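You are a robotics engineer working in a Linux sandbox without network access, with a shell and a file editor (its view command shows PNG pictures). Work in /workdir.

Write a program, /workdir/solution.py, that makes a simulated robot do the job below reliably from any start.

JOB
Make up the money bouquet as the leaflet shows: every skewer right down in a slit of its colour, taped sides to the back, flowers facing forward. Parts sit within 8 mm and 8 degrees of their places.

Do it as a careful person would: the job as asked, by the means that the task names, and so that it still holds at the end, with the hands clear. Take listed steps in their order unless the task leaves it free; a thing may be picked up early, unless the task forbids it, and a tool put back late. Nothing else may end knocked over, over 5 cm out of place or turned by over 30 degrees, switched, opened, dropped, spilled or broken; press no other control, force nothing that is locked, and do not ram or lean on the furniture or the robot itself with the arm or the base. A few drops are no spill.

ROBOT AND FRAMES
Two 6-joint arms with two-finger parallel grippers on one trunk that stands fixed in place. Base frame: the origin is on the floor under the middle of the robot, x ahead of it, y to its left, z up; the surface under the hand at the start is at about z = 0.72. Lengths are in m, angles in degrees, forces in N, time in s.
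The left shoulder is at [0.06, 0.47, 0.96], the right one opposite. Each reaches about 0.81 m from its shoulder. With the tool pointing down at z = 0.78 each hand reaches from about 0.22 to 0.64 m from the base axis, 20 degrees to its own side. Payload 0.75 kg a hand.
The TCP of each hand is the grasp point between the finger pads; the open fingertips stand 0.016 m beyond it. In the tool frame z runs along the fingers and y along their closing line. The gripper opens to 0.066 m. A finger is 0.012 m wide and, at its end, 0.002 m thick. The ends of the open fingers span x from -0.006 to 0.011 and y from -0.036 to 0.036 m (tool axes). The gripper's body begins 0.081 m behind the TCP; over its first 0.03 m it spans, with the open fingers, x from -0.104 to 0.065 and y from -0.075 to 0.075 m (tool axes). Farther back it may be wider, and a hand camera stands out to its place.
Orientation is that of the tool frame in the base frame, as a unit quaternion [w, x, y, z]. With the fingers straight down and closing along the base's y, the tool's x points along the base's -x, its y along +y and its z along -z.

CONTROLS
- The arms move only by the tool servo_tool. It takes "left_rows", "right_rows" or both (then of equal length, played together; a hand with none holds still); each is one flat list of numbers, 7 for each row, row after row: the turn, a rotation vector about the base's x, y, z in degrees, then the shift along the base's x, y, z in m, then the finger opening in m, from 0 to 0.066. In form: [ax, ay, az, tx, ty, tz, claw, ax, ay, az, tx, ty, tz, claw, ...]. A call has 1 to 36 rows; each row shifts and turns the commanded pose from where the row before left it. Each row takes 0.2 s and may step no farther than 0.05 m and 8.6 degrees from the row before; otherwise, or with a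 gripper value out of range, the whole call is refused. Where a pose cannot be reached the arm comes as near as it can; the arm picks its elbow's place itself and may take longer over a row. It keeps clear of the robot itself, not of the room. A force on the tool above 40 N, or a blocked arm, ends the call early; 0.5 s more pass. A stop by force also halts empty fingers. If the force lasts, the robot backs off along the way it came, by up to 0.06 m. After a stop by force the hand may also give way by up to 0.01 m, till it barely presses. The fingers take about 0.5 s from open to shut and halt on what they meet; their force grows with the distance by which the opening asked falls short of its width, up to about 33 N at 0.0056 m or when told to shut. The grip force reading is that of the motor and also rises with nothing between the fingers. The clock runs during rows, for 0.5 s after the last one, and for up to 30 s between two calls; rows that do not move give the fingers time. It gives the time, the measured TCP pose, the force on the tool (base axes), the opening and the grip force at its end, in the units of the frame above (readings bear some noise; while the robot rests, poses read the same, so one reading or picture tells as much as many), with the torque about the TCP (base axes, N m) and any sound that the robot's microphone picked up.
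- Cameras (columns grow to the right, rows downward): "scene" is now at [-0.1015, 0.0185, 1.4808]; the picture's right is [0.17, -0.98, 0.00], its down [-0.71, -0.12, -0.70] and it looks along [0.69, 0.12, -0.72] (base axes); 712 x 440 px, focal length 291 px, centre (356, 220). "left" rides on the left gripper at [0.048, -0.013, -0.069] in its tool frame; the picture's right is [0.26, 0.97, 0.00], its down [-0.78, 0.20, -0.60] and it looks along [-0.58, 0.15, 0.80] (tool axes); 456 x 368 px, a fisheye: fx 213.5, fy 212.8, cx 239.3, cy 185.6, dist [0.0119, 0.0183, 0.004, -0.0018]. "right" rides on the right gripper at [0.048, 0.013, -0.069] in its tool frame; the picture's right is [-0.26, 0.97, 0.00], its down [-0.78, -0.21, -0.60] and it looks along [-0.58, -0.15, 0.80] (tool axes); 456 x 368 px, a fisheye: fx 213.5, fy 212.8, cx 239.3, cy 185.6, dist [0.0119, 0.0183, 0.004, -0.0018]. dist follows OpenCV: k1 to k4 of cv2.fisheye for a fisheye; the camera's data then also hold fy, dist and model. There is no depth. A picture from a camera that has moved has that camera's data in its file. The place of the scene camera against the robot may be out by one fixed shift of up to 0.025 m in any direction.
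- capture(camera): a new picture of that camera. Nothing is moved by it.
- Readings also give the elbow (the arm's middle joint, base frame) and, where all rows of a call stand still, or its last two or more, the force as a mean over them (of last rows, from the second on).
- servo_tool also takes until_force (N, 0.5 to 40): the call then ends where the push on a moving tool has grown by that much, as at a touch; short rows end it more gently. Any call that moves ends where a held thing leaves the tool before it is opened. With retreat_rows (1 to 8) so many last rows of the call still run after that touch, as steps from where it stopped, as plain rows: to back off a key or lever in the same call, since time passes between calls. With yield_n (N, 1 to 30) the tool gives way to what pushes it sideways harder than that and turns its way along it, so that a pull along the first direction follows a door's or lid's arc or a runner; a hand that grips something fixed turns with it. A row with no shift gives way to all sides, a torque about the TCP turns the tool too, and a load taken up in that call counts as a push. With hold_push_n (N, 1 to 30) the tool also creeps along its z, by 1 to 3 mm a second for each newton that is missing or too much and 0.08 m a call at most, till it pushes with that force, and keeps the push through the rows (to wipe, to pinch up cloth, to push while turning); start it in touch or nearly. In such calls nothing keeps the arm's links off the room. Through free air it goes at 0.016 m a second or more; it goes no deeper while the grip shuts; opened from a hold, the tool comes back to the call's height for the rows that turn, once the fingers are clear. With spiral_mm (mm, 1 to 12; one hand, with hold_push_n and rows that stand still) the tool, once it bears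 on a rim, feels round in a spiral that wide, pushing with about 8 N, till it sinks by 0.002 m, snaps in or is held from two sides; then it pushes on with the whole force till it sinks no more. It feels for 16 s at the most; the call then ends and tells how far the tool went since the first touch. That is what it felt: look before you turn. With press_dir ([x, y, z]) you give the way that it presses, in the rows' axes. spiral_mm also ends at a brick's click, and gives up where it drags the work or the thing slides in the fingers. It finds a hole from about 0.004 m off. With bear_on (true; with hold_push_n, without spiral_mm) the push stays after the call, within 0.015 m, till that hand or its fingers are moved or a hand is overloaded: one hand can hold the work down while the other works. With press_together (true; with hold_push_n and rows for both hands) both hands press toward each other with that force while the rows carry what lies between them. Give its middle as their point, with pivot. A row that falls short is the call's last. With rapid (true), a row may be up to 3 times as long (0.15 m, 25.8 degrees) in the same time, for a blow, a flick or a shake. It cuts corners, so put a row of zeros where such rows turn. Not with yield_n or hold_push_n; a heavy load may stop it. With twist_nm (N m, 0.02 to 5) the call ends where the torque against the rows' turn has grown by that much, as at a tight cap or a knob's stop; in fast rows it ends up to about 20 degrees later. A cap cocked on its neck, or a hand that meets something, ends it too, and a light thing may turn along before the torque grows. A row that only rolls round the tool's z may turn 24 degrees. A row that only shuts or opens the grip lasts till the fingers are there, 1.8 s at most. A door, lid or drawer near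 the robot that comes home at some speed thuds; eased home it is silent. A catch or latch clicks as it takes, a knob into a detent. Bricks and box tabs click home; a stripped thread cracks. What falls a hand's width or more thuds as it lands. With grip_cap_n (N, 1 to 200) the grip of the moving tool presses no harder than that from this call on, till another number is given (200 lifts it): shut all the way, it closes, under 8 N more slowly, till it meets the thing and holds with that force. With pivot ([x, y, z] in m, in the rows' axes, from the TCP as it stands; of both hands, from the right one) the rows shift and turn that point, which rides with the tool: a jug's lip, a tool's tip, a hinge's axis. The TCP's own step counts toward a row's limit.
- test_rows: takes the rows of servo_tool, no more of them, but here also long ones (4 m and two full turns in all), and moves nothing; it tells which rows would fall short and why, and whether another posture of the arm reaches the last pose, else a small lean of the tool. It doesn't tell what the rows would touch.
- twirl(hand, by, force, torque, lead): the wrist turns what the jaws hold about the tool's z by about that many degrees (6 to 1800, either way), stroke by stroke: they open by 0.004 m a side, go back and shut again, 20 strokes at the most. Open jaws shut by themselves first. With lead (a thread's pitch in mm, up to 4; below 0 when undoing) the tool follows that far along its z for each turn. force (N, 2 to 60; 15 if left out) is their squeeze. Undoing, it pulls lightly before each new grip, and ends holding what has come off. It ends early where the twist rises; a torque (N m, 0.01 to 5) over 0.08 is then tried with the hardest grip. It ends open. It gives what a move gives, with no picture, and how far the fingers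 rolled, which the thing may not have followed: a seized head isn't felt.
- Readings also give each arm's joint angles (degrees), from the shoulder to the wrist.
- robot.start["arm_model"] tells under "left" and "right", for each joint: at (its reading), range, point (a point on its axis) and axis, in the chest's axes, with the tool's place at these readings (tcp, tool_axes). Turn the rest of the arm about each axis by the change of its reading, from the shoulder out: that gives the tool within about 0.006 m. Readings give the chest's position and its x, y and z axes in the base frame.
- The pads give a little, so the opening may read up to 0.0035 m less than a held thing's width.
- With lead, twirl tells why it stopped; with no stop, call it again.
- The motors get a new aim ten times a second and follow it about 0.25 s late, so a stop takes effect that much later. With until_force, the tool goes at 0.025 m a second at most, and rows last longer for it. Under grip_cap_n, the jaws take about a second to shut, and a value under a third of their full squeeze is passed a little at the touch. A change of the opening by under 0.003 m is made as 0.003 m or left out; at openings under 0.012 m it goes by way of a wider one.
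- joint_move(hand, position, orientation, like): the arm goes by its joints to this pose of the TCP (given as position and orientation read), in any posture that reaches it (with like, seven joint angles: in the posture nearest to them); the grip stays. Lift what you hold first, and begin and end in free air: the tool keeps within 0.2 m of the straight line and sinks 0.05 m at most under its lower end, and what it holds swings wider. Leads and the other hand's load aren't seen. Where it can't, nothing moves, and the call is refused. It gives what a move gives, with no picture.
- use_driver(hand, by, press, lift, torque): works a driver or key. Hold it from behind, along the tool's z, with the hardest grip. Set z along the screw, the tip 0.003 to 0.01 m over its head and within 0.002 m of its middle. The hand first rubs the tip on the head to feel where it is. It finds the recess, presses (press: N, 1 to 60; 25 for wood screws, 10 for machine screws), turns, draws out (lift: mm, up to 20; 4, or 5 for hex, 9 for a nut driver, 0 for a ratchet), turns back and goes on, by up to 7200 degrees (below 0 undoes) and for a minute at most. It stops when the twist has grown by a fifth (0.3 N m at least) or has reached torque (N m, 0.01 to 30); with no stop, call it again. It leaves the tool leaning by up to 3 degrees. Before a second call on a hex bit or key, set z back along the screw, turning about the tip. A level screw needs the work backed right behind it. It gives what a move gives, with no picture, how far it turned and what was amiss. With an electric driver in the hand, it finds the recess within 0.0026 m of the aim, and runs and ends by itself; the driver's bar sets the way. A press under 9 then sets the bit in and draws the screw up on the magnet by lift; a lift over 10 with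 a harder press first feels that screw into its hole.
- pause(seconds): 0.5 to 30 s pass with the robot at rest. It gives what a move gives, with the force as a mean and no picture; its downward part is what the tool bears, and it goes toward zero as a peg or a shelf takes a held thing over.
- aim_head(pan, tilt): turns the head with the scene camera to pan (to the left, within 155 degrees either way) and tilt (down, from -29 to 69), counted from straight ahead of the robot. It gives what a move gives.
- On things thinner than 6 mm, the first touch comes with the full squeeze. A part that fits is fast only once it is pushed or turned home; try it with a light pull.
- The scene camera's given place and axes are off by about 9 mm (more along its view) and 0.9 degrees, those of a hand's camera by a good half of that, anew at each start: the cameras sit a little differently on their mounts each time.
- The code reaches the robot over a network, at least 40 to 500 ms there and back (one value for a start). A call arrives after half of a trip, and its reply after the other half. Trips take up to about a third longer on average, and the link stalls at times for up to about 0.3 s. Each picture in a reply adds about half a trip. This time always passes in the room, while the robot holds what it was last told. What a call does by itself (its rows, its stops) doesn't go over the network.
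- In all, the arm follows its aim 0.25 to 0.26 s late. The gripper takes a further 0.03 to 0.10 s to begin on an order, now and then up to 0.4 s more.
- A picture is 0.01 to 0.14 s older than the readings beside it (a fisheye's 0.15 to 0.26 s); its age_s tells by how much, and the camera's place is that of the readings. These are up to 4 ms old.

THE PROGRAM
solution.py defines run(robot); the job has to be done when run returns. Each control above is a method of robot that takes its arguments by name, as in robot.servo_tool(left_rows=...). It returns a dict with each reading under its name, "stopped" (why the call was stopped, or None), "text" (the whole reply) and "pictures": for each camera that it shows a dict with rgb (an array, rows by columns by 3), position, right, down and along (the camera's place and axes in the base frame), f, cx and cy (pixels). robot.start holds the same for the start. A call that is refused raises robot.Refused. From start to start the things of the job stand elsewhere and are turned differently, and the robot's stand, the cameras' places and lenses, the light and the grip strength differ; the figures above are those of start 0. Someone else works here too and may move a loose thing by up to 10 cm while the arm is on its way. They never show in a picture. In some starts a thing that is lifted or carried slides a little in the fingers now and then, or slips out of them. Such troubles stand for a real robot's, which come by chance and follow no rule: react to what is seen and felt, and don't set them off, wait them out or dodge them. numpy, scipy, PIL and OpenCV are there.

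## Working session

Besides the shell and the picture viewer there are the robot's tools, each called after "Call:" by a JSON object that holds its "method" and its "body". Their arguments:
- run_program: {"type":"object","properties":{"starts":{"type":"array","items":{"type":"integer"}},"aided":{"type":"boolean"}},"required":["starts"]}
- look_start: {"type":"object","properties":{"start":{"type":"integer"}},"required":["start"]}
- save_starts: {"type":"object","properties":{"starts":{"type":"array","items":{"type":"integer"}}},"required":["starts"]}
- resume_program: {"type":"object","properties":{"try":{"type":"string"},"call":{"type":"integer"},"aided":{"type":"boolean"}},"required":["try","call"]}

Start 0 reads:
time: 0.0
left_position: [0.3679, 0.1972, 1.0374]
left_orientation: [-0.006, 0.001, 1.0, 0.004]
left_force: [0.2, -0.2, -0.3]
left_torque: [-0.01, -0.01, 0.02]
left_opening: 0.0659
left_gripper_force: 0.1
left_joint angles: [41.5, 10.8, 0.0, 80.4, 0.1, 89.7, 41.3]
left_elbow: [0.1459, 0.3939, 1.2439]
right_position: [0.3315, -0.1202, 1.0394]
right_orientation: [-0.005, -0.002, 1.0, -0.007]
right_force: [0.4, 1.0, -0.5]
right_torque: [0.02, 0.03, 0.0]
right_opening: 0.0659
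right_gripper_force: 0.0
right_joint angles: [52.2, 17.4, 0.0, 70.6, 0.0, 93.0, 51.9]
right_elbow: [0.1502, -0.354, 1.229]
chest position: [-0.0001, 0.0, 0.9598]
chest axes: [[1.0, 0.0, 0.0], [0.0, 1.0, 0.0], [0.0, 0.0, 1.0]]
head pan, tilt: [10.0, 45.8]
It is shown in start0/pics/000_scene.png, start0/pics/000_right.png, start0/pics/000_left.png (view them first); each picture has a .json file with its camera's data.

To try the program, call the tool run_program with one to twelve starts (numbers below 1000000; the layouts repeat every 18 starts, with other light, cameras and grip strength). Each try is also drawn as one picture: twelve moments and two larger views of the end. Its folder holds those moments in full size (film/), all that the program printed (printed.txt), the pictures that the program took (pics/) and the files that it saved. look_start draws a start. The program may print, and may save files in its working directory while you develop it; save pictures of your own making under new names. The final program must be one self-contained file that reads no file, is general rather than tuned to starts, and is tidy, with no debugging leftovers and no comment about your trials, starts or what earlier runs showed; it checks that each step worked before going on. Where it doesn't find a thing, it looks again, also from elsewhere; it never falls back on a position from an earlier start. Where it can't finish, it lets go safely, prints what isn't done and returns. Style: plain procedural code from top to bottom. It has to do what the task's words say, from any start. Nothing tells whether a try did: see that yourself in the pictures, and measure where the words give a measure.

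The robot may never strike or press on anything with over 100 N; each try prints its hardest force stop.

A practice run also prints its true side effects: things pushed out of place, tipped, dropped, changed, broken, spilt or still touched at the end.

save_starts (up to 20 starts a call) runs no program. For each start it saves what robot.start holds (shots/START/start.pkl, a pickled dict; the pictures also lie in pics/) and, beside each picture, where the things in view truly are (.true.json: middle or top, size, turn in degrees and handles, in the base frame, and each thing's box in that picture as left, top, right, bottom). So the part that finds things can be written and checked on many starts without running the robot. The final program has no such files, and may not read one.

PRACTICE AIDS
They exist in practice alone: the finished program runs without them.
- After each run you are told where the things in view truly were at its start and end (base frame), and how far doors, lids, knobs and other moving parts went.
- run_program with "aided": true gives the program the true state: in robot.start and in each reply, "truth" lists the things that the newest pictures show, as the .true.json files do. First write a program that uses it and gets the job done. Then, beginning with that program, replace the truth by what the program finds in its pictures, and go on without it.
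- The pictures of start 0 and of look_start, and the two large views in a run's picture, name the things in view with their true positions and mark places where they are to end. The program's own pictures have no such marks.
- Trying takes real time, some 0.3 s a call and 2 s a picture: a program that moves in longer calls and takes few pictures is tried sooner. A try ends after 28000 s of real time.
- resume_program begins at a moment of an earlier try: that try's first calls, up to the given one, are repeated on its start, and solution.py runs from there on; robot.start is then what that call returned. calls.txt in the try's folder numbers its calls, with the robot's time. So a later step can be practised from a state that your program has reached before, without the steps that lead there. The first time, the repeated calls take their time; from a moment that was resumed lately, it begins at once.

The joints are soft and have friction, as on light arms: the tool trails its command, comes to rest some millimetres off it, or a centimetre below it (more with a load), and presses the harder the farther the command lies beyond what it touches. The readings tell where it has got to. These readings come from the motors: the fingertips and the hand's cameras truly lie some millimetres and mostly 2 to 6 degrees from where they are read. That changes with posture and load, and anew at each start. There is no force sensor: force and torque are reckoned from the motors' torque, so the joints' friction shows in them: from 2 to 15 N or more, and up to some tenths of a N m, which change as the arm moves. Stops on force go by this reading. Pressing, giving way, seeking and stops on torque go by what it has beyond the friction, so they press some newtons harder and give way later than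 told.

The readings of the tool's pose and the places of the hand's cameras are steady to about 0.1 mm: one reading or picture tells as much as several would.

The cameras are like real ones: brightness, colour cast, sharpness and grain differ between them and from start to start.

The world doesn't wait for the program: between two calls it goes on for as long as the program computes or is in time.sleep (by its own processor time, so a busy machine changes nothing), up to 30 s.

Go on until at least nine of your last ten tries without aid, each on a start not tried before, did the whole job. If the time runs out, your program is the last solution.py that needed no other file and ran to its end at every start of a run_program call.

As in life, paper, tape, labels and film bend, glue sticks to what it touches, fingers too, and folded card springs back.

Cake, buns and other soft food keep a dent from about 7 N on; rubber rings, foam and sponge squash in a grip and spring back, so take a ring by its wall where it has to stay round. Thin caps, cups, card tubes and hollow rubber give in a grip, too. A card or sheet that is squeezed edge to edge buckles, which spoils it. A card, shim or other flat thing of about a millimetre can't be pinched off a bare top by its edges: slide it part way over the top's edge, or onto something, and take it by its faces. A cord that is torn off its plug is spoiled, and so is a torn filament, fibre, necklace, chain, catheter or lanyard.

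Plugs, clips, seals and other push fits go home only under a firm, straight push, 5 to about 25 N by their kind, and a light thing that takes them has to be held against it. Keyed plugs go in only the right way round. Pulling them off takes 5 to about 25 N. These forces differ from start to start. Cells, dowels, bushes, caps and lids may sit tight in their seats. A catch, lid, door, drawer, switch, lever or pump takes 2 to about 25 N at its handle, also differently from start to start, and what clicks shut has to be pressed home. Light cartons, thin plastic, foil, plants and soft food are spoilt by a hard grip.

```bash
cd /workdir; ls -laR . | head -50; cat start0/pics/*.json; nproc; free -g; python3 -V; pip list 2>/dev/null
```

```text
.:
total 16
drwxr-xr-x  4 agent agent 4096 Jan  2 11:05 .
drwxr-xr-x 22 root  root  4096 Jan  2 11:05 ..
drwxr-xr-x  2 agent agent 4096 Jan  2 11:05 pics
drwxr-xr-x  3 agent agent 4096 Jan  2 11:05 start0

./pics:
total 8
drwxr-xr-x 2 agent agent 4096 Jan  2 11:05 .
drwxr-xr-x 4 agent agent 4096 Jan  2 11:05 ..

./start0:
total 12
drwxr-xr-x 3 agent agent 4096 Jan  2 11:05 .
drwxr-xr-x 4 agent agent 4096 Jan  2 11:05 ..
drwxr-xr-x 2 agent agent 4096 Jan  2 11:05 pics

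./start0/pics:
total 988
drwxr-xr-x 2 agent agent   4096 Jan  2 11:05 .
drwxr-xr-x 3 agent agent   4096 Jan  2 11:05 ..
-rw-r--r-- 1 agent agent    272 Jan  1  1970 000_left.json
-rw-r--r-- 1 agent agent 264606 Jan  1  1970 000_left.png
-rw-r--r-- 1 agent agent    276 Jan  1  1970 000_right.json
-rw-r--r-- 1 agent agent 277287 Jan  1  1970 000_right.png
-rw-r--r-- 1 agent agent    199 Jan  1  1970 000_scene.json
-rw-r--r-- 1 agent agent 443827 Jan  1  1970 000_scene.png
{"position": [0.3214, 0.1848, 1.107], "right": [-0.2548, 0.9669, 0.0125], "down": [0.7838, 0.1989, 0.5883], "along": [0.5664, 0.1597, -0.8085], "f": 213.5, "cx": 239.3, "cy": 185.6, "fy": 212.8, "dist": [0.0119, 0.0183, 0.004, -0.0018], "model": "fisheye", "age_s": 0.187}{"position": [0.2846, -0.1054, 1.1097], "right": [0.2508, 0.9679, -0.0159], "down": [0.7831, -0.1932, 0.5912], "along": [0.5691, -0.1607, -0.8064], "f": 213.5, "cx": 239.3, "cy": 185.6, "fy": 212.8, "dist": [0.0119, 0.0183, 0.004, -0.0018], "model": "fisheye", "age_s": 0.208}{"position": [-0.1015, 0.0185, 1.4808], "right": [0.1731, -0.9849, 0.0], "down": [-0.7058, -0.1241, -0.6975], "along": [0.6869, 0.1207, -0.7166], "f": 291.4, "cx": 356.0, "cy": 220.0, "age_s": 0.033}2
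               total        used        free      shared  buff/cache   available
Mem:               3           0           3           0           0           3
Swap:              0           0           0
Python 3.13.15
```

View /workdir/start0/pics/000_scene.png

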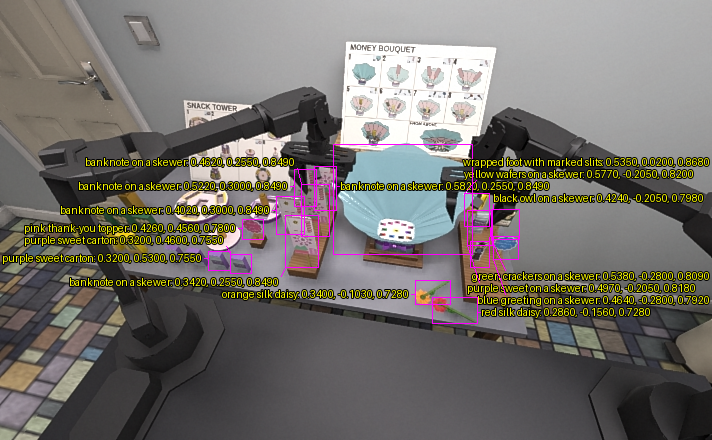

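View /workdir/start0/pics/000_left.png

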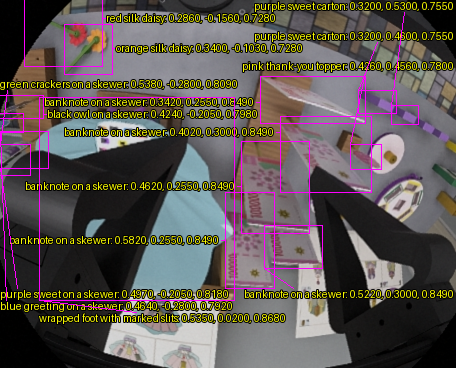

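View /workdir/start0/pics/000_right.png

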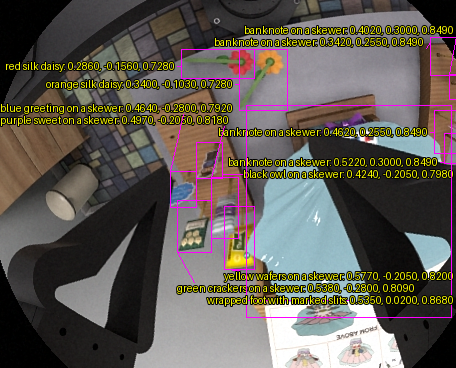

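Call:
{"method": "save_starts", "body": {"starts": [0,1,2,3,4,5,6,7,8,9,10,11,12,13,14,15,16,17]}}

```text
shots/0: start.pkl, pics/000_scene.true.json, pics/000_right.true.json, pics/000_left.true.json
shots/1: start.pkl, pics/000_scene.true.json, pics/000_right.true.json, pics/000_left.true.json
shots/2: start.pkl, pics/000_scene.true.json, pics/000_right.true.json, pics/000_left.true.json
shots/3: start.pkl, pics/000_scene.true.json, pics/000_right.true.json, pics/000_left.true.json
shots/4: start.pkl, pics/000_scene.true.json, pics/000_right.true.json, pics/000_left.true.json
shots/5: start.pkl, pics/000_scene.true.json, pics/000_right.true.json, pics/000_left.true.json
shots/6: start.pkl, pics/000_scene.true.json, pics/000_right.true.json, pics/000_left.true.json
shots/7: start.pkl, pics/000_scene.true.json, pics/000_right.true.json, pics/000_left.true.json
shots/8: start.pkl, pics/000_scene.true.json, pics/000_right.true.json, pics/000_left.true.json
shots/9: start.pkl, pics/000_scene.true.json, pics/000_right.true.json, pics/000_left.true.json
shots/10: start.pkl, pics/000_scene.true.json, pics/000_right.true.json, pics/000_left.true.json
shots/11: start.pkl, pics/000_scene.true.json, pics/000_right.true.json, pics/000_left.true.json
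shots/12: start.pkl, pics/000_scene.true.json, pics/000_right.true.json, pics/000_left.true.json
shots/13: start.pkl, pics/000_scene.true.json, pics/000_right.true.json, pics/000_left.true.json
shots/14: start.pkl, pics/000_scene.true.json, pics/000_right.true.json, pics/000_left.true.json
shots/15: start.pkl, pics/000_scene.true.json, pics/000_right.true.json, pics/000_left.true.json
shots/16: start.pkl, pics/000_scene.true.json, pics/000_right.true.json, pics/000_left.true.json
shots/17: start.pkl, pics/000_scene.true.json, pics/000_right.true.json, pics/000_left.true.json
```

```bash
cd /workdir; ls -R shots/0; cat shots/0/pics/000_scene.true.json; echo; python3 -c "
import pickle
s=pickle.load(open('shots/0/start.pkl','rb'))
for k,v in s.items():
    if k=='pictures':
        for c,p in v.items(): print(c,{a:(b.shape if a=='rgb' else b) for a,b in p.items()})
    else: print(repr(k),v)
"; python3 -c "
import numpy, scipy, cv2, PIL; print(numpy.__version__, scipy.__version__, cv2.__version__, PIL.__version__)"; python3 -c "import matplotlib"; python3 -c "import mujoco"; which gcc g++
```

```text
shots/0:
pics
start.pkl

shots/0/pics:
000_left.json
000_left.png
000_left.true.json
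000_right.json
000_right.png
000_right.true.json
000_scene.json
000_scene.png
000_scene.true.json
{"time_s": 0.0, "things": [{"name": "banknote on a skewer", "centre": [0.342, 0.255, 0.849], "size": [0.065, 0.004, 0.246], "yaw": -90.0, "tilt": 1, "foot_top_z": [0.726, 0.972], "box": [285, 215, 318, 267]}, {"name": "banknote on a skewer", "centre": [0.402, 0.3, 0.849], "size": [0.065, 0.004, 0.246], "yaw": -90.0, "tilt": 1, "foot_top_z": [0.726, 0.972], "box": [276, 196, 304, 234]}, {"name": "banknote on a skewer", "centre": [0.462, 0.255, 0.849], "size": [0.065, 0.004, 0.246], "yaw": -90.0, "tilt": 1, "foot_top_z": [0.726, 0.972], "box": [301, 184, 329, 236]}, {"name": "banknote on a skewer", "centre": [0.522, 0.3, 0.849], "size": [0.065, 0.004, 0.246], "yaw": -90.0, "tilt": 1, "foot_top_z": [0.726, 0.972], "box": [294, 169, 316, 206]}, {"name": "banknote on a skewer", "centre": [0.582, 0.255, 0.849], "size": [0.065, 0.004, 0.246], "yaw": -90.0, "tilt": 1, "foot_top_z": [0.726, 0.972], "box": [314, 166, 336, 210]}, {"name": "yellow wafers on a skewer", "centre": [0.577, -0.205, 0.82], "size": [0.05, 0.015, 0.189], "yaw": -90.0, "tilt": 1, "foot_top_z": [0.726, 0.915], "box": [464, 193, 489, 226]}, {"name": "green crackers on a skewer", "centre": [0.538, -0.28, 0.809], "size": [0.05, 0.015, 0.167], "yaw": -90.0, "tilt": 1, "foot_top_z": [0.726, 0.893], "box": [491, 209, 519, 239]}, {"name": "purple sweet on a skewer", "centre": [0.497, -0.205, 0.818], "size": [0.036, 0.015, 0.185], "yaw": -90.0, "tilt": 1, "foot_top_z": [0.726, 0.911], "box": [467, 210, 492, 245]}, {"name": "blue greeting on a skewer", "centre": [0.464, -0.28, 0.792], "size": [0.058, 0.004, 0.132], "yaw": -90.0, "tilt": 1, "foot_top_z": [0.726, 0.858], "box": [493, 236, 518, 259]}, {"name": "black owl on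 a skewer", "centre": [0.424, -0.205, 0.798], "size": [0.031, 0.004, 0.145], "yaw": -90.0, "tilt": 1, "foot_top_z": [0.726, 0.871], "box": [470, 241, 489, 267]}, {"name": "red silk daisy", "centre": [0.286, -0.156, 0.728], "size": [0.04, 0.016, 0.12], "yaw": 157.0, "tilt": 90, "foot_top_z": [0.72, 0.736], "box": [432, 297, 477, 323]}, {"name": "orange silk daisy", "centre": [0.34, -0.103, 0.728], "size": [0.04, 0.016, 0.12], "yaw": -139.0, "tilt": 90, "foot_top_z": [0.72, 0.736], "box": [415, 280, 450, 304]}, {"name": "wrapped foot with marked slits", "centre": [0.535, 0.02, 0.868], "size": [0.417, 0.223, 0.272], "yaw": -90.0, "tilt": 0, "foot_top_z": [0.732, 1.004], "box": [333, 144, 472, 254]}, {"name": "pink thank-you topper", "centre": [0.426, 0.456, 0.78], "size": [0.062, 0.005, 0.109], "yaw": -90.0, "tilt": 1, "foot_top_z": [0.725, 0.836], "box": [242, 219, 263, 239]}, {"name": "purple sweet carton", "centre": [0.32, 0.46, 0.755], "size": [0.038, 0.016, 0.07], "yaw": -90.0, "tilt": 0, "foot_top_z": [0.72, 0.79], "box": [230, 254, 251, 273]}, {"name": "purple sweet carton", "centre": [0.32, 0.53, 0.755], "size": [0.038, 0.016, 0.07], "yaw": -90.0, "tilt": 0, "foot_top_z": [0.72, 0.79], "box": [208, 251, 230, 270]}]}
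'stopped' None
'text' time: 0.0
left_position: [0.3679, 0.1972, 1.0374]
left_orientation: [-0.006, 0.001, 1.0, 0.004]
left_force: [0.2, -0.2, -0.3]
left_torque: [-0.01, -0.01, 0.02]
left_opening: 0.0659
left_gripper_force: 0.1
left_joint angles: [41.5, 10.8, 0.0, 80.4, 0.1, 89.7, 41.3]
left_elbow: [0.1459, 0.3939, 1.2439]
right_position: [0.3315, -0.1202, 1.0394]
right_orientation: [-0.005, -0.002, 1.0, -0.007]
right_force: [0.4, 1.0, -0.5]
right_torque: [0.02, 0.03, 0.0]
right_opening: 0.0659
right_gripper_force: 0.0
right_joint angles: [52.2, 17.4, 0.0, 70.6, 0.0, 93.0, 51.9]
right_elbow: [0.1502, -0.354, 1.229]
chest position: [-0.0001, 0.0, 0.9598]
chest axes: [[1.0, 0.0, 0.0], [0.0, 1.0, 0.0], [0.0, 0.0, 1.0]]
head pan, tilt: [10.0, 45.8]
'time' 0.0
'left_position' [0.3679, 0.1972, 1.0374]
'left_orientation' [-0.006, 0.001, 1.0, 0.004]
'left_force' [0.2, -0.2, -0.3]
'left_torque' [-0.01, -0.01, 0.02]
'left_opening' 0.0659
'left_gripper_force' 0.1
'left_joint angles' [41.5, 10.8, 0.0, 80.4, 0.1, 89.7, 41.3]
'left_elbow' [0.1459, 0.3939, 1.2439]
'right_position' [0.3315, -0.1202, 1.0394]
'right_orientation' [-0.005, -0.002, 1.0, -0.007]
'right_force' [0.4, 1.0, -0.5]
'right_torque' [0.02, 0.03, 0.0]
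'right_opening' 0.0659
'right_gripper_force' 0.0
'right_joint angles' [52.2, 17.4, 0.0, 70.6, 0.0, 93.0, 51.9]
'right_elbow' [0.1502, -0.354, 1.229]
'chest position' [-0.0001, 0.0, 0.9598]
'chest axes' [[1.0, 0.0, 0.0], [0.0, 1.0, 0.0], [0.0, 0.0, 1.0]]
'head pan, tilt' [10.0, 45.8]
scene {'position': array([-0.1015,  0.0185,  1.4808]), 'right': array([ 0.1731, -0.9849,  0.    ]), 'down': array([-0.7058, -0.1241, -0.6975]), 'along': array([ 0.6869,  0.1207, -0.7166]), 'f': 291.4, 'cx': 356.0, 'cy': 220.0, 'age_s': 0.033, 'rgb': (440, 712, 3)}
right {'position': array([ 0.2846, -0.1054,  1.1097]), 'right': array([ 0.2508,  0.9679, -0.0159]), 'down': array([ 0.7831, -0.1932,  0.5912]), 'along': array([ 0.5691, -0.1607, -0.8064]), 'f': 213.5, 'cx': 239.3, 'cy': 185.6, 'fy': 212.8, 'dist': array([ 0.0119,  0.0183,  0.004 , -0.0018]), 'model': 'fisheye', 'age_s': 0.208, 'rgb': (368, 456, 3)}
left {'position': array([0.3214, 0.1848, 1.107 ]), 'right': array([-0.2548,  0.9669,  0.0125]), 'down': array([0.7838, 0.1989, 0.5883]), 'along': array([ 0.5664,  0.1597, -0.8085]), 'f': 213.5, 'cx': 239.3, 'cy': 185.6, 'fy': 212.8, 'dist': array([ 0.0119,  0.0183,  0.004 , -0.0018]), 'model': 'fisheye', 'age_s': 0.187, 'rgb': (368, 456, 3)}
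'arm_model' {'left': {'at': [41.5, 10.8, 0.0, 80.42, 0.1, 89.73, 41.34], 'range': [[-175.0, 175.0], [-104.0, 70.0], [0.0, 0.0], [2.0, 178.0], [-175.0, 175.0], [-105.0, 126.0], [-175.0, 175.0]], 'point': [[0.06, 0.47, -0.048], [0.06, 0.47, 0.0], [0.06, 0.47, 0.0], [0.1459, 0.394, 0.2835], [0.2957, 0.2615, 0.2793], [0.3705, 0.1952, 0.2772], [0.3691, 0.1962, 0.1724]], 'axis': [[0.0, 0.0, -1.0], [0.6626, 0.7489, 0.0], [0.0, 0.0, 0.0], [0.6626, 0.7489, 0.0], [-0.7488, 0.6625, 0.0212], [0.6626, 0.749, -0.0018], [0.0135, -0.0095, 0.9999]], 'slides': [False, False, False, False, False, False, False], 'tcp': [0.3679, 0.1972, 0.0774], 'tool_axes': [[-0.9999, 0.002, 0.0127], [0.0021, 1.0, 0.0095], [-0.0127, 0.0095, -0.9999]]}, 'right': {'at': [52.16, 17.36, 0.0, 70.63, 0.03, 93.01, 51.87], 'range': [[-175.0, 175.0], [-104.0, 70.0], [0.0, 0.0], [2.0, 178.0], [-175.0, 175.0], [-105.0, 126.0], [-175.0, 175.0]], 'point': [[0.06, -0.47, -0.0481], [0.06, -0.47, 0.0], [0.06, -0.47, 0.0], [0.1498, -0.3544, 0.2686], [0.2724, -0.1965, 0.2756], [0.3337, -0.1176, 0.2791], [0.3325, -0.119, 0.1743]], 'axis': [[0.0, 0.0, 1.0], [-0.7898, 0.6134, 0.0], [0.0, 0.0, 0.0], [-0.7898, 0.6134, 0.0], [0.613, 0.7893, 0.0351], [-0.7898, 0.6134, 0.0006], [-0.0111, -0.0134, -0.9998]], 'slides': [False, False, False, False, False, False, False], 'tcp': [0.3315, -0.1203, 0.0794], 'tool_axes': [[-0.9999, -0.0044, 0.0104], [-0.0045, 0.9999, -0.0133], [-0.0103, -0.0134, -0.9999]]}}
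2.3.5 1.16.1 4.12.0 12.3.0Traceback (most recent call last):
  File "<string>", line 1, in <module>
    import matplotlib
ModuleNotFoundError: No module named 'matplotlib'
which: no gcc in (/usr/local/sbin:/usr/local/bin:/usr/sbin:/usr/bin:/sbin:/bin)
which: no g++ in (/usr/local/sbin:/usr/local/bin:/usr/sbin:/usr/bin:/sbin:/bin)
```

View /workdir/shots/0/pics/000_scene.png

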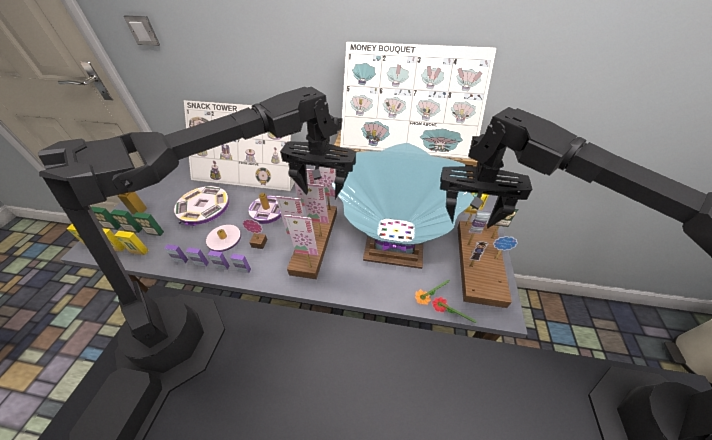

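```bash
cd /workdir; python3 -c "
import json
for s in range(18):
    print('---',s)
    d={}
    for c in ['scene','left','right']:
        t=json.load(open(f'shots/{s}/pics/000_{c}.true.json'))
        for th in t['things']:
            d[(th['name'],tuple(th['centre']))]=th
    for th in d.values():
        if 'carton' in th['name']: continue
        print('  ',th['name'],th['centre'],th['size'],th['yaw'],th['tilt'],th['foot_top_z'])
" > truths.txt; head -120 truths.txt
python3 -c "
from PIL import Image
for k in range(3):
    im=Image.new('RGB',(712*2,440*3))
    for i in range(6):
        im.paste(Image.open(f'shots/{k*6+i}/pics/000_scene.png'),((i%2)*712,(i//2)*440))
    im.save(f'pics/m{k}.png')
"
```

```text
--- 0
   banknote on a skewer [0.342, 0.255, 0.849] [0.065, 0.004, 0.246] -90.0 1 [0.726, 0.972]
   banknote on a skewer [0.402, 0.3, 0.849] [0.065, 0.004, 0.246] -90.0 1 [0.726, 0.972]
   banknote on a skewer [0.462, 0.255, 0.849] [0.065, 0.004, 0.246] -90.0 1 [0.726, 0.972]
   banknote on a skewer [0.522, 0.3, 0.849] [0.065, 0.004, 0.246] -90.0 1 [0.726, 0.972]
   banknote on a skewer [0.582, 0.255, 0.849] [0.065, 0.004, 0.246] -90.0 1 [0.726, 0.972]
   yellow wafers on a skewer [0.577, -0.205, 0.82] [0.05, 0.015, 0.189] -90.0 1 [0.726, 0.915]
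   green crackers on a skewer [0.538, -0.28, 0.809] [0.05, 0.015, 0.167] -90.0 1 [0.726, 0.893]
   purple sweet on a skewer [0.497, -0.205, 0.818] [0.036, 0.015, 0.185] -90.0 1 [0.726, 0.911]
   blue greeting on a skewer [0.464, -0.28, 0.792] [0.058, 0.004, 0.132] -90.0 1 [0.726, 0.858]
   black owl on a skewer [0.424, -0.205, 0.798] [0.031, 0.004, 0.145] -90.0 1 [0.726, 0.871]
   red silk daisy [0.286, -0.156, 0.728] [0.04, 0.016, 0.12] 157.0 90 [0.72, 0.736]
   orange silk daisy [0.34, -0.103, 0.728] [0.04, 0.016, 0.12] -139.0 90 [0.72, 0.736]
   wrapped foot with marked slits [0.535, 0.02, 0.868] [0.417, 0.223, 0.272] -90.0 0 [0.732, 1.004]
   pink thank-you topper [0.426, 0.456, 0.78] [0.062, 0.005, 0.109] -90.0 1 [0.725, 0.836]
--- 1
   banknote on a skewer [0.392, 0.155, 0.849] [0.065, 0.004, 0.246] -90.0 1 [0.726, 0.972]
   banknote on a skewer [0.452, 0.2, 0.849] [0.065, 0.004, 0.246] -90.0 1 [0.726, 0.972]
   banknote on a skewer [0.512, 0.155, 0.849] [0.065, 0.004, 0.246] -90.0 1 [0.726, 0.972]
   banknote on a skewer [0.572, 0.2, 0.849] [0.065, 0.004, 0.246] -90.0 1 [0.726, 0.972]
   banknote on a skewer [0.632, 0.155, 0.849] [0.065, 0.004, 0.246] -90.0 1 [0.726, 0.972]
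   yellow wafers on a skewer [0.627, -0.305, 0.82] [0.05, 0.015, 0.189] -90.0 1 [0.726, 0.915]
   green crackers on a skewer [0.588, -0.38, 0.809] [0.05, 0.015, 0.167] -90.0 1 [0.726, 0.893]
   purple sweet on a skewer [0.547, -0.305, 0.818] [0.036, 0.015, 0.185] -90.0 1 [0.726, 0.911]
   blue greeting on a skewer [0.514, -0.38, 0.792] [0.058, 0.004, 0.132] -90.0 1 [0.726, 0.858]
   black owl on a skewer [0.474, -0.305, 0.798] [0.031, 0.004, 0.145] -90.0 1 [0.726, 0.871]
   red silk daisy [0.425, -0.176, 0.728] [0.04, 0.016, 0.12] -11.0 90 [0.72, 0.736]
   orange silk daisy [0.353, -0.079, 0.728] [0.04, 0.016, 0.12] -118.0 90 [0.72, 0.736]
   pink thank-you topper [0.476, 0.356, 0.78] [0.062, 0.005, 0.109] -90.0 1 [0.725, 0.836]
   wrapped foot with marked slits [0.585, -0.08, 0.868] [0.417, 0.223, 0.272] -90.0 0 [0.732, 1.004]
--- 2
   banknote on a skewer [0.292, 0.255, 0.849] [0.065, 0.004, 0.246] -90.0 1 [0.726, 0.972]
   banknote on a skewer [0.352, 0.3, 0.849] [0.065, 0.004, 0.246] -90.0 1 [0.726, 0.972]
   banknote on a skewer [0.412, 0.255, 0.849] [0.065, 0.004, 0.246] -90.0 1 [0.726, 0.972]
   banknote on a skewer [0.472, 0.3, 0.849] [0.065, 0.004, 0.246] -90.0 1 [0.726, 0.972]
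   banknote on a skewer [0.532, 0.255, 0.849] [0.065, 0.004, 0.246] -90.0 1 [0.726, 0.972]
   yellow wafers on a skewer [0.527, -0.205, 0.82] [0.05, 0.015, 0.189] -90.0 1 [0.726, 0.915]
   green crackers on a skewer [0.488, -0.28, 0.809] [0.05, 0.015, 0.167] -90.0 1 [0.726, 0.893]
   purple sweet on a skewer [0.447, -0.205, 0.818] [0.036, 0.015, 0.185] -90.0 1 [0.726, 0.911]
   blue greeting on a skewer [0.414, -0.28, 0.792] [0.058, 0.004, 0.132] -90.0 1 [0.726, 0.858]
   black owl on a skewer [0.374, -0.205, 0.798] [0.031, 0.004, 0.145] -90.0 1 [0.726, 0.871]
   red silk daisy [0.256, -0.14, 0.728] [0.04, 0.016, 0.12] 117.0 90 [0.72, 0.736]
   orange silk daisy [0.306, 0.007, 0.728] [0.04, 0.016, 0.12] -112.0 90 [0.72, 0.736]
   wrapped foot with marked slits [0.485, 0.02, 0.868] [0.417, 0.223, 0.272] -90.0 0 [0.732, 1.004]
   pink thank-you topper [0.376, 0.456, 0.78] [0.062, 0.005, 0.109] -90.0 1 [0.725, 0.836]
   bouquet leaflet [0.736, 0.02, 1.069] [0.42, 0.193, 0.265] -90.0 0 [0.936, 1.201]
--- 3
   banknote on a skewer [0.342, 0.105, 0.849] [0.065, 0.004, 0.246] -90.0 1 [0.726, 0.972]
   banknote on a skewer [0.402, 0.15, 0.849] [0.065, 0.004, 0.246] -90.0 1 [0.726, 0.972]
   banknote on a skewer [0.462, 0.105, 0.849] [0.065, 0.004, 0.246] -90.0 1 [0.726, 0.972]
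   banknote on a skewer [0.522, 0.15, 0.849] [0.065, 0.004, 0.246] -90.0 1 [0.726, 0.972]
   banknote on a skewer [0.582, 0.105, 0.849] [0.065, 0.004, 0.246] -90.0 1 [0.726, 0.972]
   yellow wafers on a skewer [0.578, -0.355, 0.82] [0.05, 0.015, 0.189] -90.0 1 [0.726, 0.915]
   green crackers on a skewer [0.538, -0.43, 0.809] [0.05, 0.015, 0.167] -90.0 1 [0.726, 0.893]
   purple sweet on a skewer [0.498, -0.355, 0.818] [0.036, 0.015, 0.185] -90.0 1 [0.726, 0.911]
   blue greeting on a skewer [0.464, -0.43, 0.792] [0.058, 0.004, 0.132] -90.0 1 [0.726, 0.858]
   black owl on a skewer [0.424, -0.355, 0.798] [0.031, 0.004, 0.145] -90.0 1 [0.726, 0.871]
   red silk daisy [0.346, -0.274, 0.728] [0.04, 0.016, 0.12] 32.0 90 [0.72, 0.736]
   orange silk daisy [0.337, -0.086, 0.728] [0.04, 0.016, 0.12] -164.0 90 [0.72, 0.736]
   wrapped foot with marked slits [0.536, -0.13, 0.868] [0.417, 0.223, 0.272] -90.0 0 [0.732, 1.004]
   pink thank-you topper [0.426, 0.306, 0.78] [0.062, 0.005, 0.109] -90.0 1 [0.725, 0.836]
--- 4
   banknote on a skewer [0.292, 0.205, 0.849] [0.065, 0.004, 0.246] -90.0 1 [0.726, 0.972]
   banknote on a skewer [0.352, 0.25, 0.849] [0.065, 0.004, 0.246] -90.0 1 [0.726, 0.972]
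   banknote on a skewer [0.412, 0.205, 0.849] [0.065, 0.004, 0.246] -90.0 1 [0.726, 0.972]
   banknote on a skewer [0.472, 0.25, 0.849] [0.065, 0.004, 0.246] -90.0 1 [0.726, 0.972]
   banknote on a skewer [0.532, 0.205, 0.849] [0.065, 0.004, 0.246] -90.0 1 [0.726, 0.972]
   yellow wafers on a skewer [0.527, -0.255, 0.82] [0.05, 0.015, 0.189] -90.0 1 [0.726, 0.915]
   green crackers on a skewer [0.488, -0.33, 0.809] [0.05, 0.015, 0.167] -90.0 1 [0.726, 0.893]
   purple sweet on a skewer [0.447, -0.255, 0.818] [0.036, 0.015, 0.185] -90.0 1 [0.726, 0.911]
   blue greeting on a skewer [0.414, -0.33, 0.792] [0.058, 0.004, 0.132] -90.0 1 [0.726, 0.858]
   black owl on a skewer [0.374, -0.255, 0.798] [0.031, 0.004, 0.145] -90.0 1 [0.726, 0.871]
   red silk daisy [0.321, -0.336, 0.762] [0.04, 0.016, 0.12] 121.0 90 [0.754, 0.77]
   orange silk daisy [0.305, -0.007, 0.728] [0.04, 0.016, 0.12] -176.0 90 [0.72, 0.736]
   wrapped foot with marked slits [0.485, -0.03, 0.868] [0.417, 0.223, 0.272] -90.0 0 [0.732, 1.004]
   pink thank-you topper [0.376, 0.406, 0.78] [0.062, 0.005, 0.109] -90.0 1 [0.725, 0.836]
   bouquet leaflet [0.741, -0.028, 1.069] [0.42, 0.193, 0.265] -90.0 0 [0.936, 1.201]
--- 5
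   banknote on a skewer [0.342, 0.255, 0.849] [0.065, 0.004, 0.246] -90.0 1 [0.726, 0.972]
   banknote on a skewer [0.402, 0.3, 0.849] [0.065, 0.004, 0.246] -90.0 1 [0.726, 0.972]
   banknote on a skewer [0.462, 0.255, 0.849] [0.065, 0.004, 0.246] -90.0 1 [0.726, 0.972]
   banknote on a skewer [0.522, 0.3, 0.849] [0.065, 0.004, 0.246] -90.0 1 [0.726, 0.972]
   banknote on a skewer [0.582, 0.255, 0.849] [0.065, 0.004, 0.246] -90.0 1 [0.726, 0.972]
   yellow wafers on a skewer [0.577, -0.205, 0.82] [0.05, 0.015, 0.189] -90.0 1 [0.726, 0.915]
   green crackers on a skewer [0.538, -0.28, 0.809] [0.05, 0.015, 0.167] -90.0 1 [0.726, 0.893]
   purple sweet on a skewer [0.497, -0.205, 0.818] [0.036, 0.015, 0.185] -90.0 1 [0.726, 0.911]
   blue greeting on a skewer [0.464, -0.28, 0.792] [0.058, 0.004, 0.132] -90.0 1 [0.726, 0.858]
   black owl on a skewer [0.424, -0.205, 0.798] [0.031, 0.004, 0.145] -90.0 1 [0.726, 0.871]
   red silk daisy [0.262, -0.122, 0.728] [0.04, 0.016, 0.12] 16.0 90 [0.72, 0.736]
   orange silk daisy [0.338, -0.092, 0.728] [0.04, 0.016, 0.12] -144.0 90 [0.72, 0.736]
   wrapped foot with marked slits [0.535, 0.02, 0.868] [0.417, 0.223, 0.272] -90.0 0 [0.732, 1.004]
--- 6
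   banknote on a skewer [0.342, 0.155, 0.849] [0.065, 0.004, 0.246] -90.0 1 [0.726, 0.972]
   banknote on a skewer [0.402, 0.2, 0.849] [0.065, 0.004, 0.246] -90.0 1 [0.726, 0.972]
   banknote on a skewer [0.462, 0.155, 0.849] [0.065, 0.004, 0.246] -90.0 1 [0.726, 0.972]
   banknote on a skewer [0.522, 0.2, 0.849] [0.065, 0.004, 0.246] -90.0 1 [0.726, 0.972]
   banknote on a skewer [0.582, 0.155, 0.849] [0.065, 0.004, 0.246] -90.0 1 [0.726, 0.972]
   yellow wafers on a skewer [0.577, -0.305, 0.82] [0.05, 0.015, 0.189] -90.0 1 [0.726, 0.915]
   green crackers on a skewer [0.538, -0.38, 0.809] [0.05, 0.015, 0.167] -90.0 1 [0.726, 0.893]
   purple sweet on a skewer [0.497, -0.305, 0.818] [0.036, 0.015, 0.185] -90.0 1 [0.726, 0.911]
   blue greeting on a skewer [0.464, -0.38, 0.792] [0.058, 0.004, 0.132] -90.0 1 [0.726, 0.858]
   black owl on a skewer [0.424, -0.305, 0.798] [0.031, 0.004, 0.145] -90.0 1 [0.726, 0.871]
   orange silk daisy [0.336, -0.019, 0.728] [0.04, 0.016, 0.12] 38.0 90 [0.72, 0.736]
--- 7
   banknote on a skewer [0.392, 0.205, 0.849] [0.065, 0.004, 0.246] -90.0 1 [0.726, 0.972]
   banknote on a skewer [0.452, 0.25, 0.849] [0.065, 0.004, 0.246] -90.0 1 [0.726, 0.972]
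   banknote on a skewer [0.512, 0.205, 0.849] [0.065, 0.004, 0.246] -90.0 1 [0.726, 0.972]
   banknote on a skewer [0.572, 0.25, 0.849] [0.065, 0.004, 0.246] -90.0 1 [0.726, 0.972]
   banknote on a skewer [0.632, 0.205, 0.849] [0.065, 0.004, 0.246] -90.0 1 [0.726, 0.972]
   yellow wafers on a skewer [0.627, -0.255, 0.82] [0.05, 0.015, 0.189] -90.0 1 [0.726, 0.915]
   green crackers on a skewer [0.588, -0.33, 0.809] [0.05, 0.015, 0.167] -90.0 1 [0.726, 0.893]
   purple sweet on a skewer [0.547, -0.255, 0.818] [0.036, 0.015, 0.185] -90.0 1 [0.726, 0.911]
   blue greeting on a skewer [0.514, -0.33, 0.792] [0.058, 0.004, 0.132] -90.0 1 [0.726, 0.858]
   black owl on a skewer [0.474, -0.255, 0.798] [0.031, 0.004, 0.145] -90.0 1 [0.726, 0.871]
   red silk daisy [0.443, 0.011, 0.728] [0.04, 0.016, 0.12] -178.0 90 [0.72, 0.736]
   orange silk daisy [0.695, -0.213, 0.728] [0.04, 0.016, 0.12] -29.0 90 [0.712, 0.744]
--- 8
   banknote on a skewer [0.292, 0.305, 0.849] [0.065, 0.004, 0.246] -90.0 1 [0.726, 0.972]
   banknote on a skewer [0.352, 0.35, 0.849] [0.065, 0.004, 0.246] -90.0 1 [0.726, 0.972]
   banknote on a skewer [0.412, 0.305, 0.849] [0.065, 0.004, 0.246] -90.0 1 [0.726, 0.972]
```

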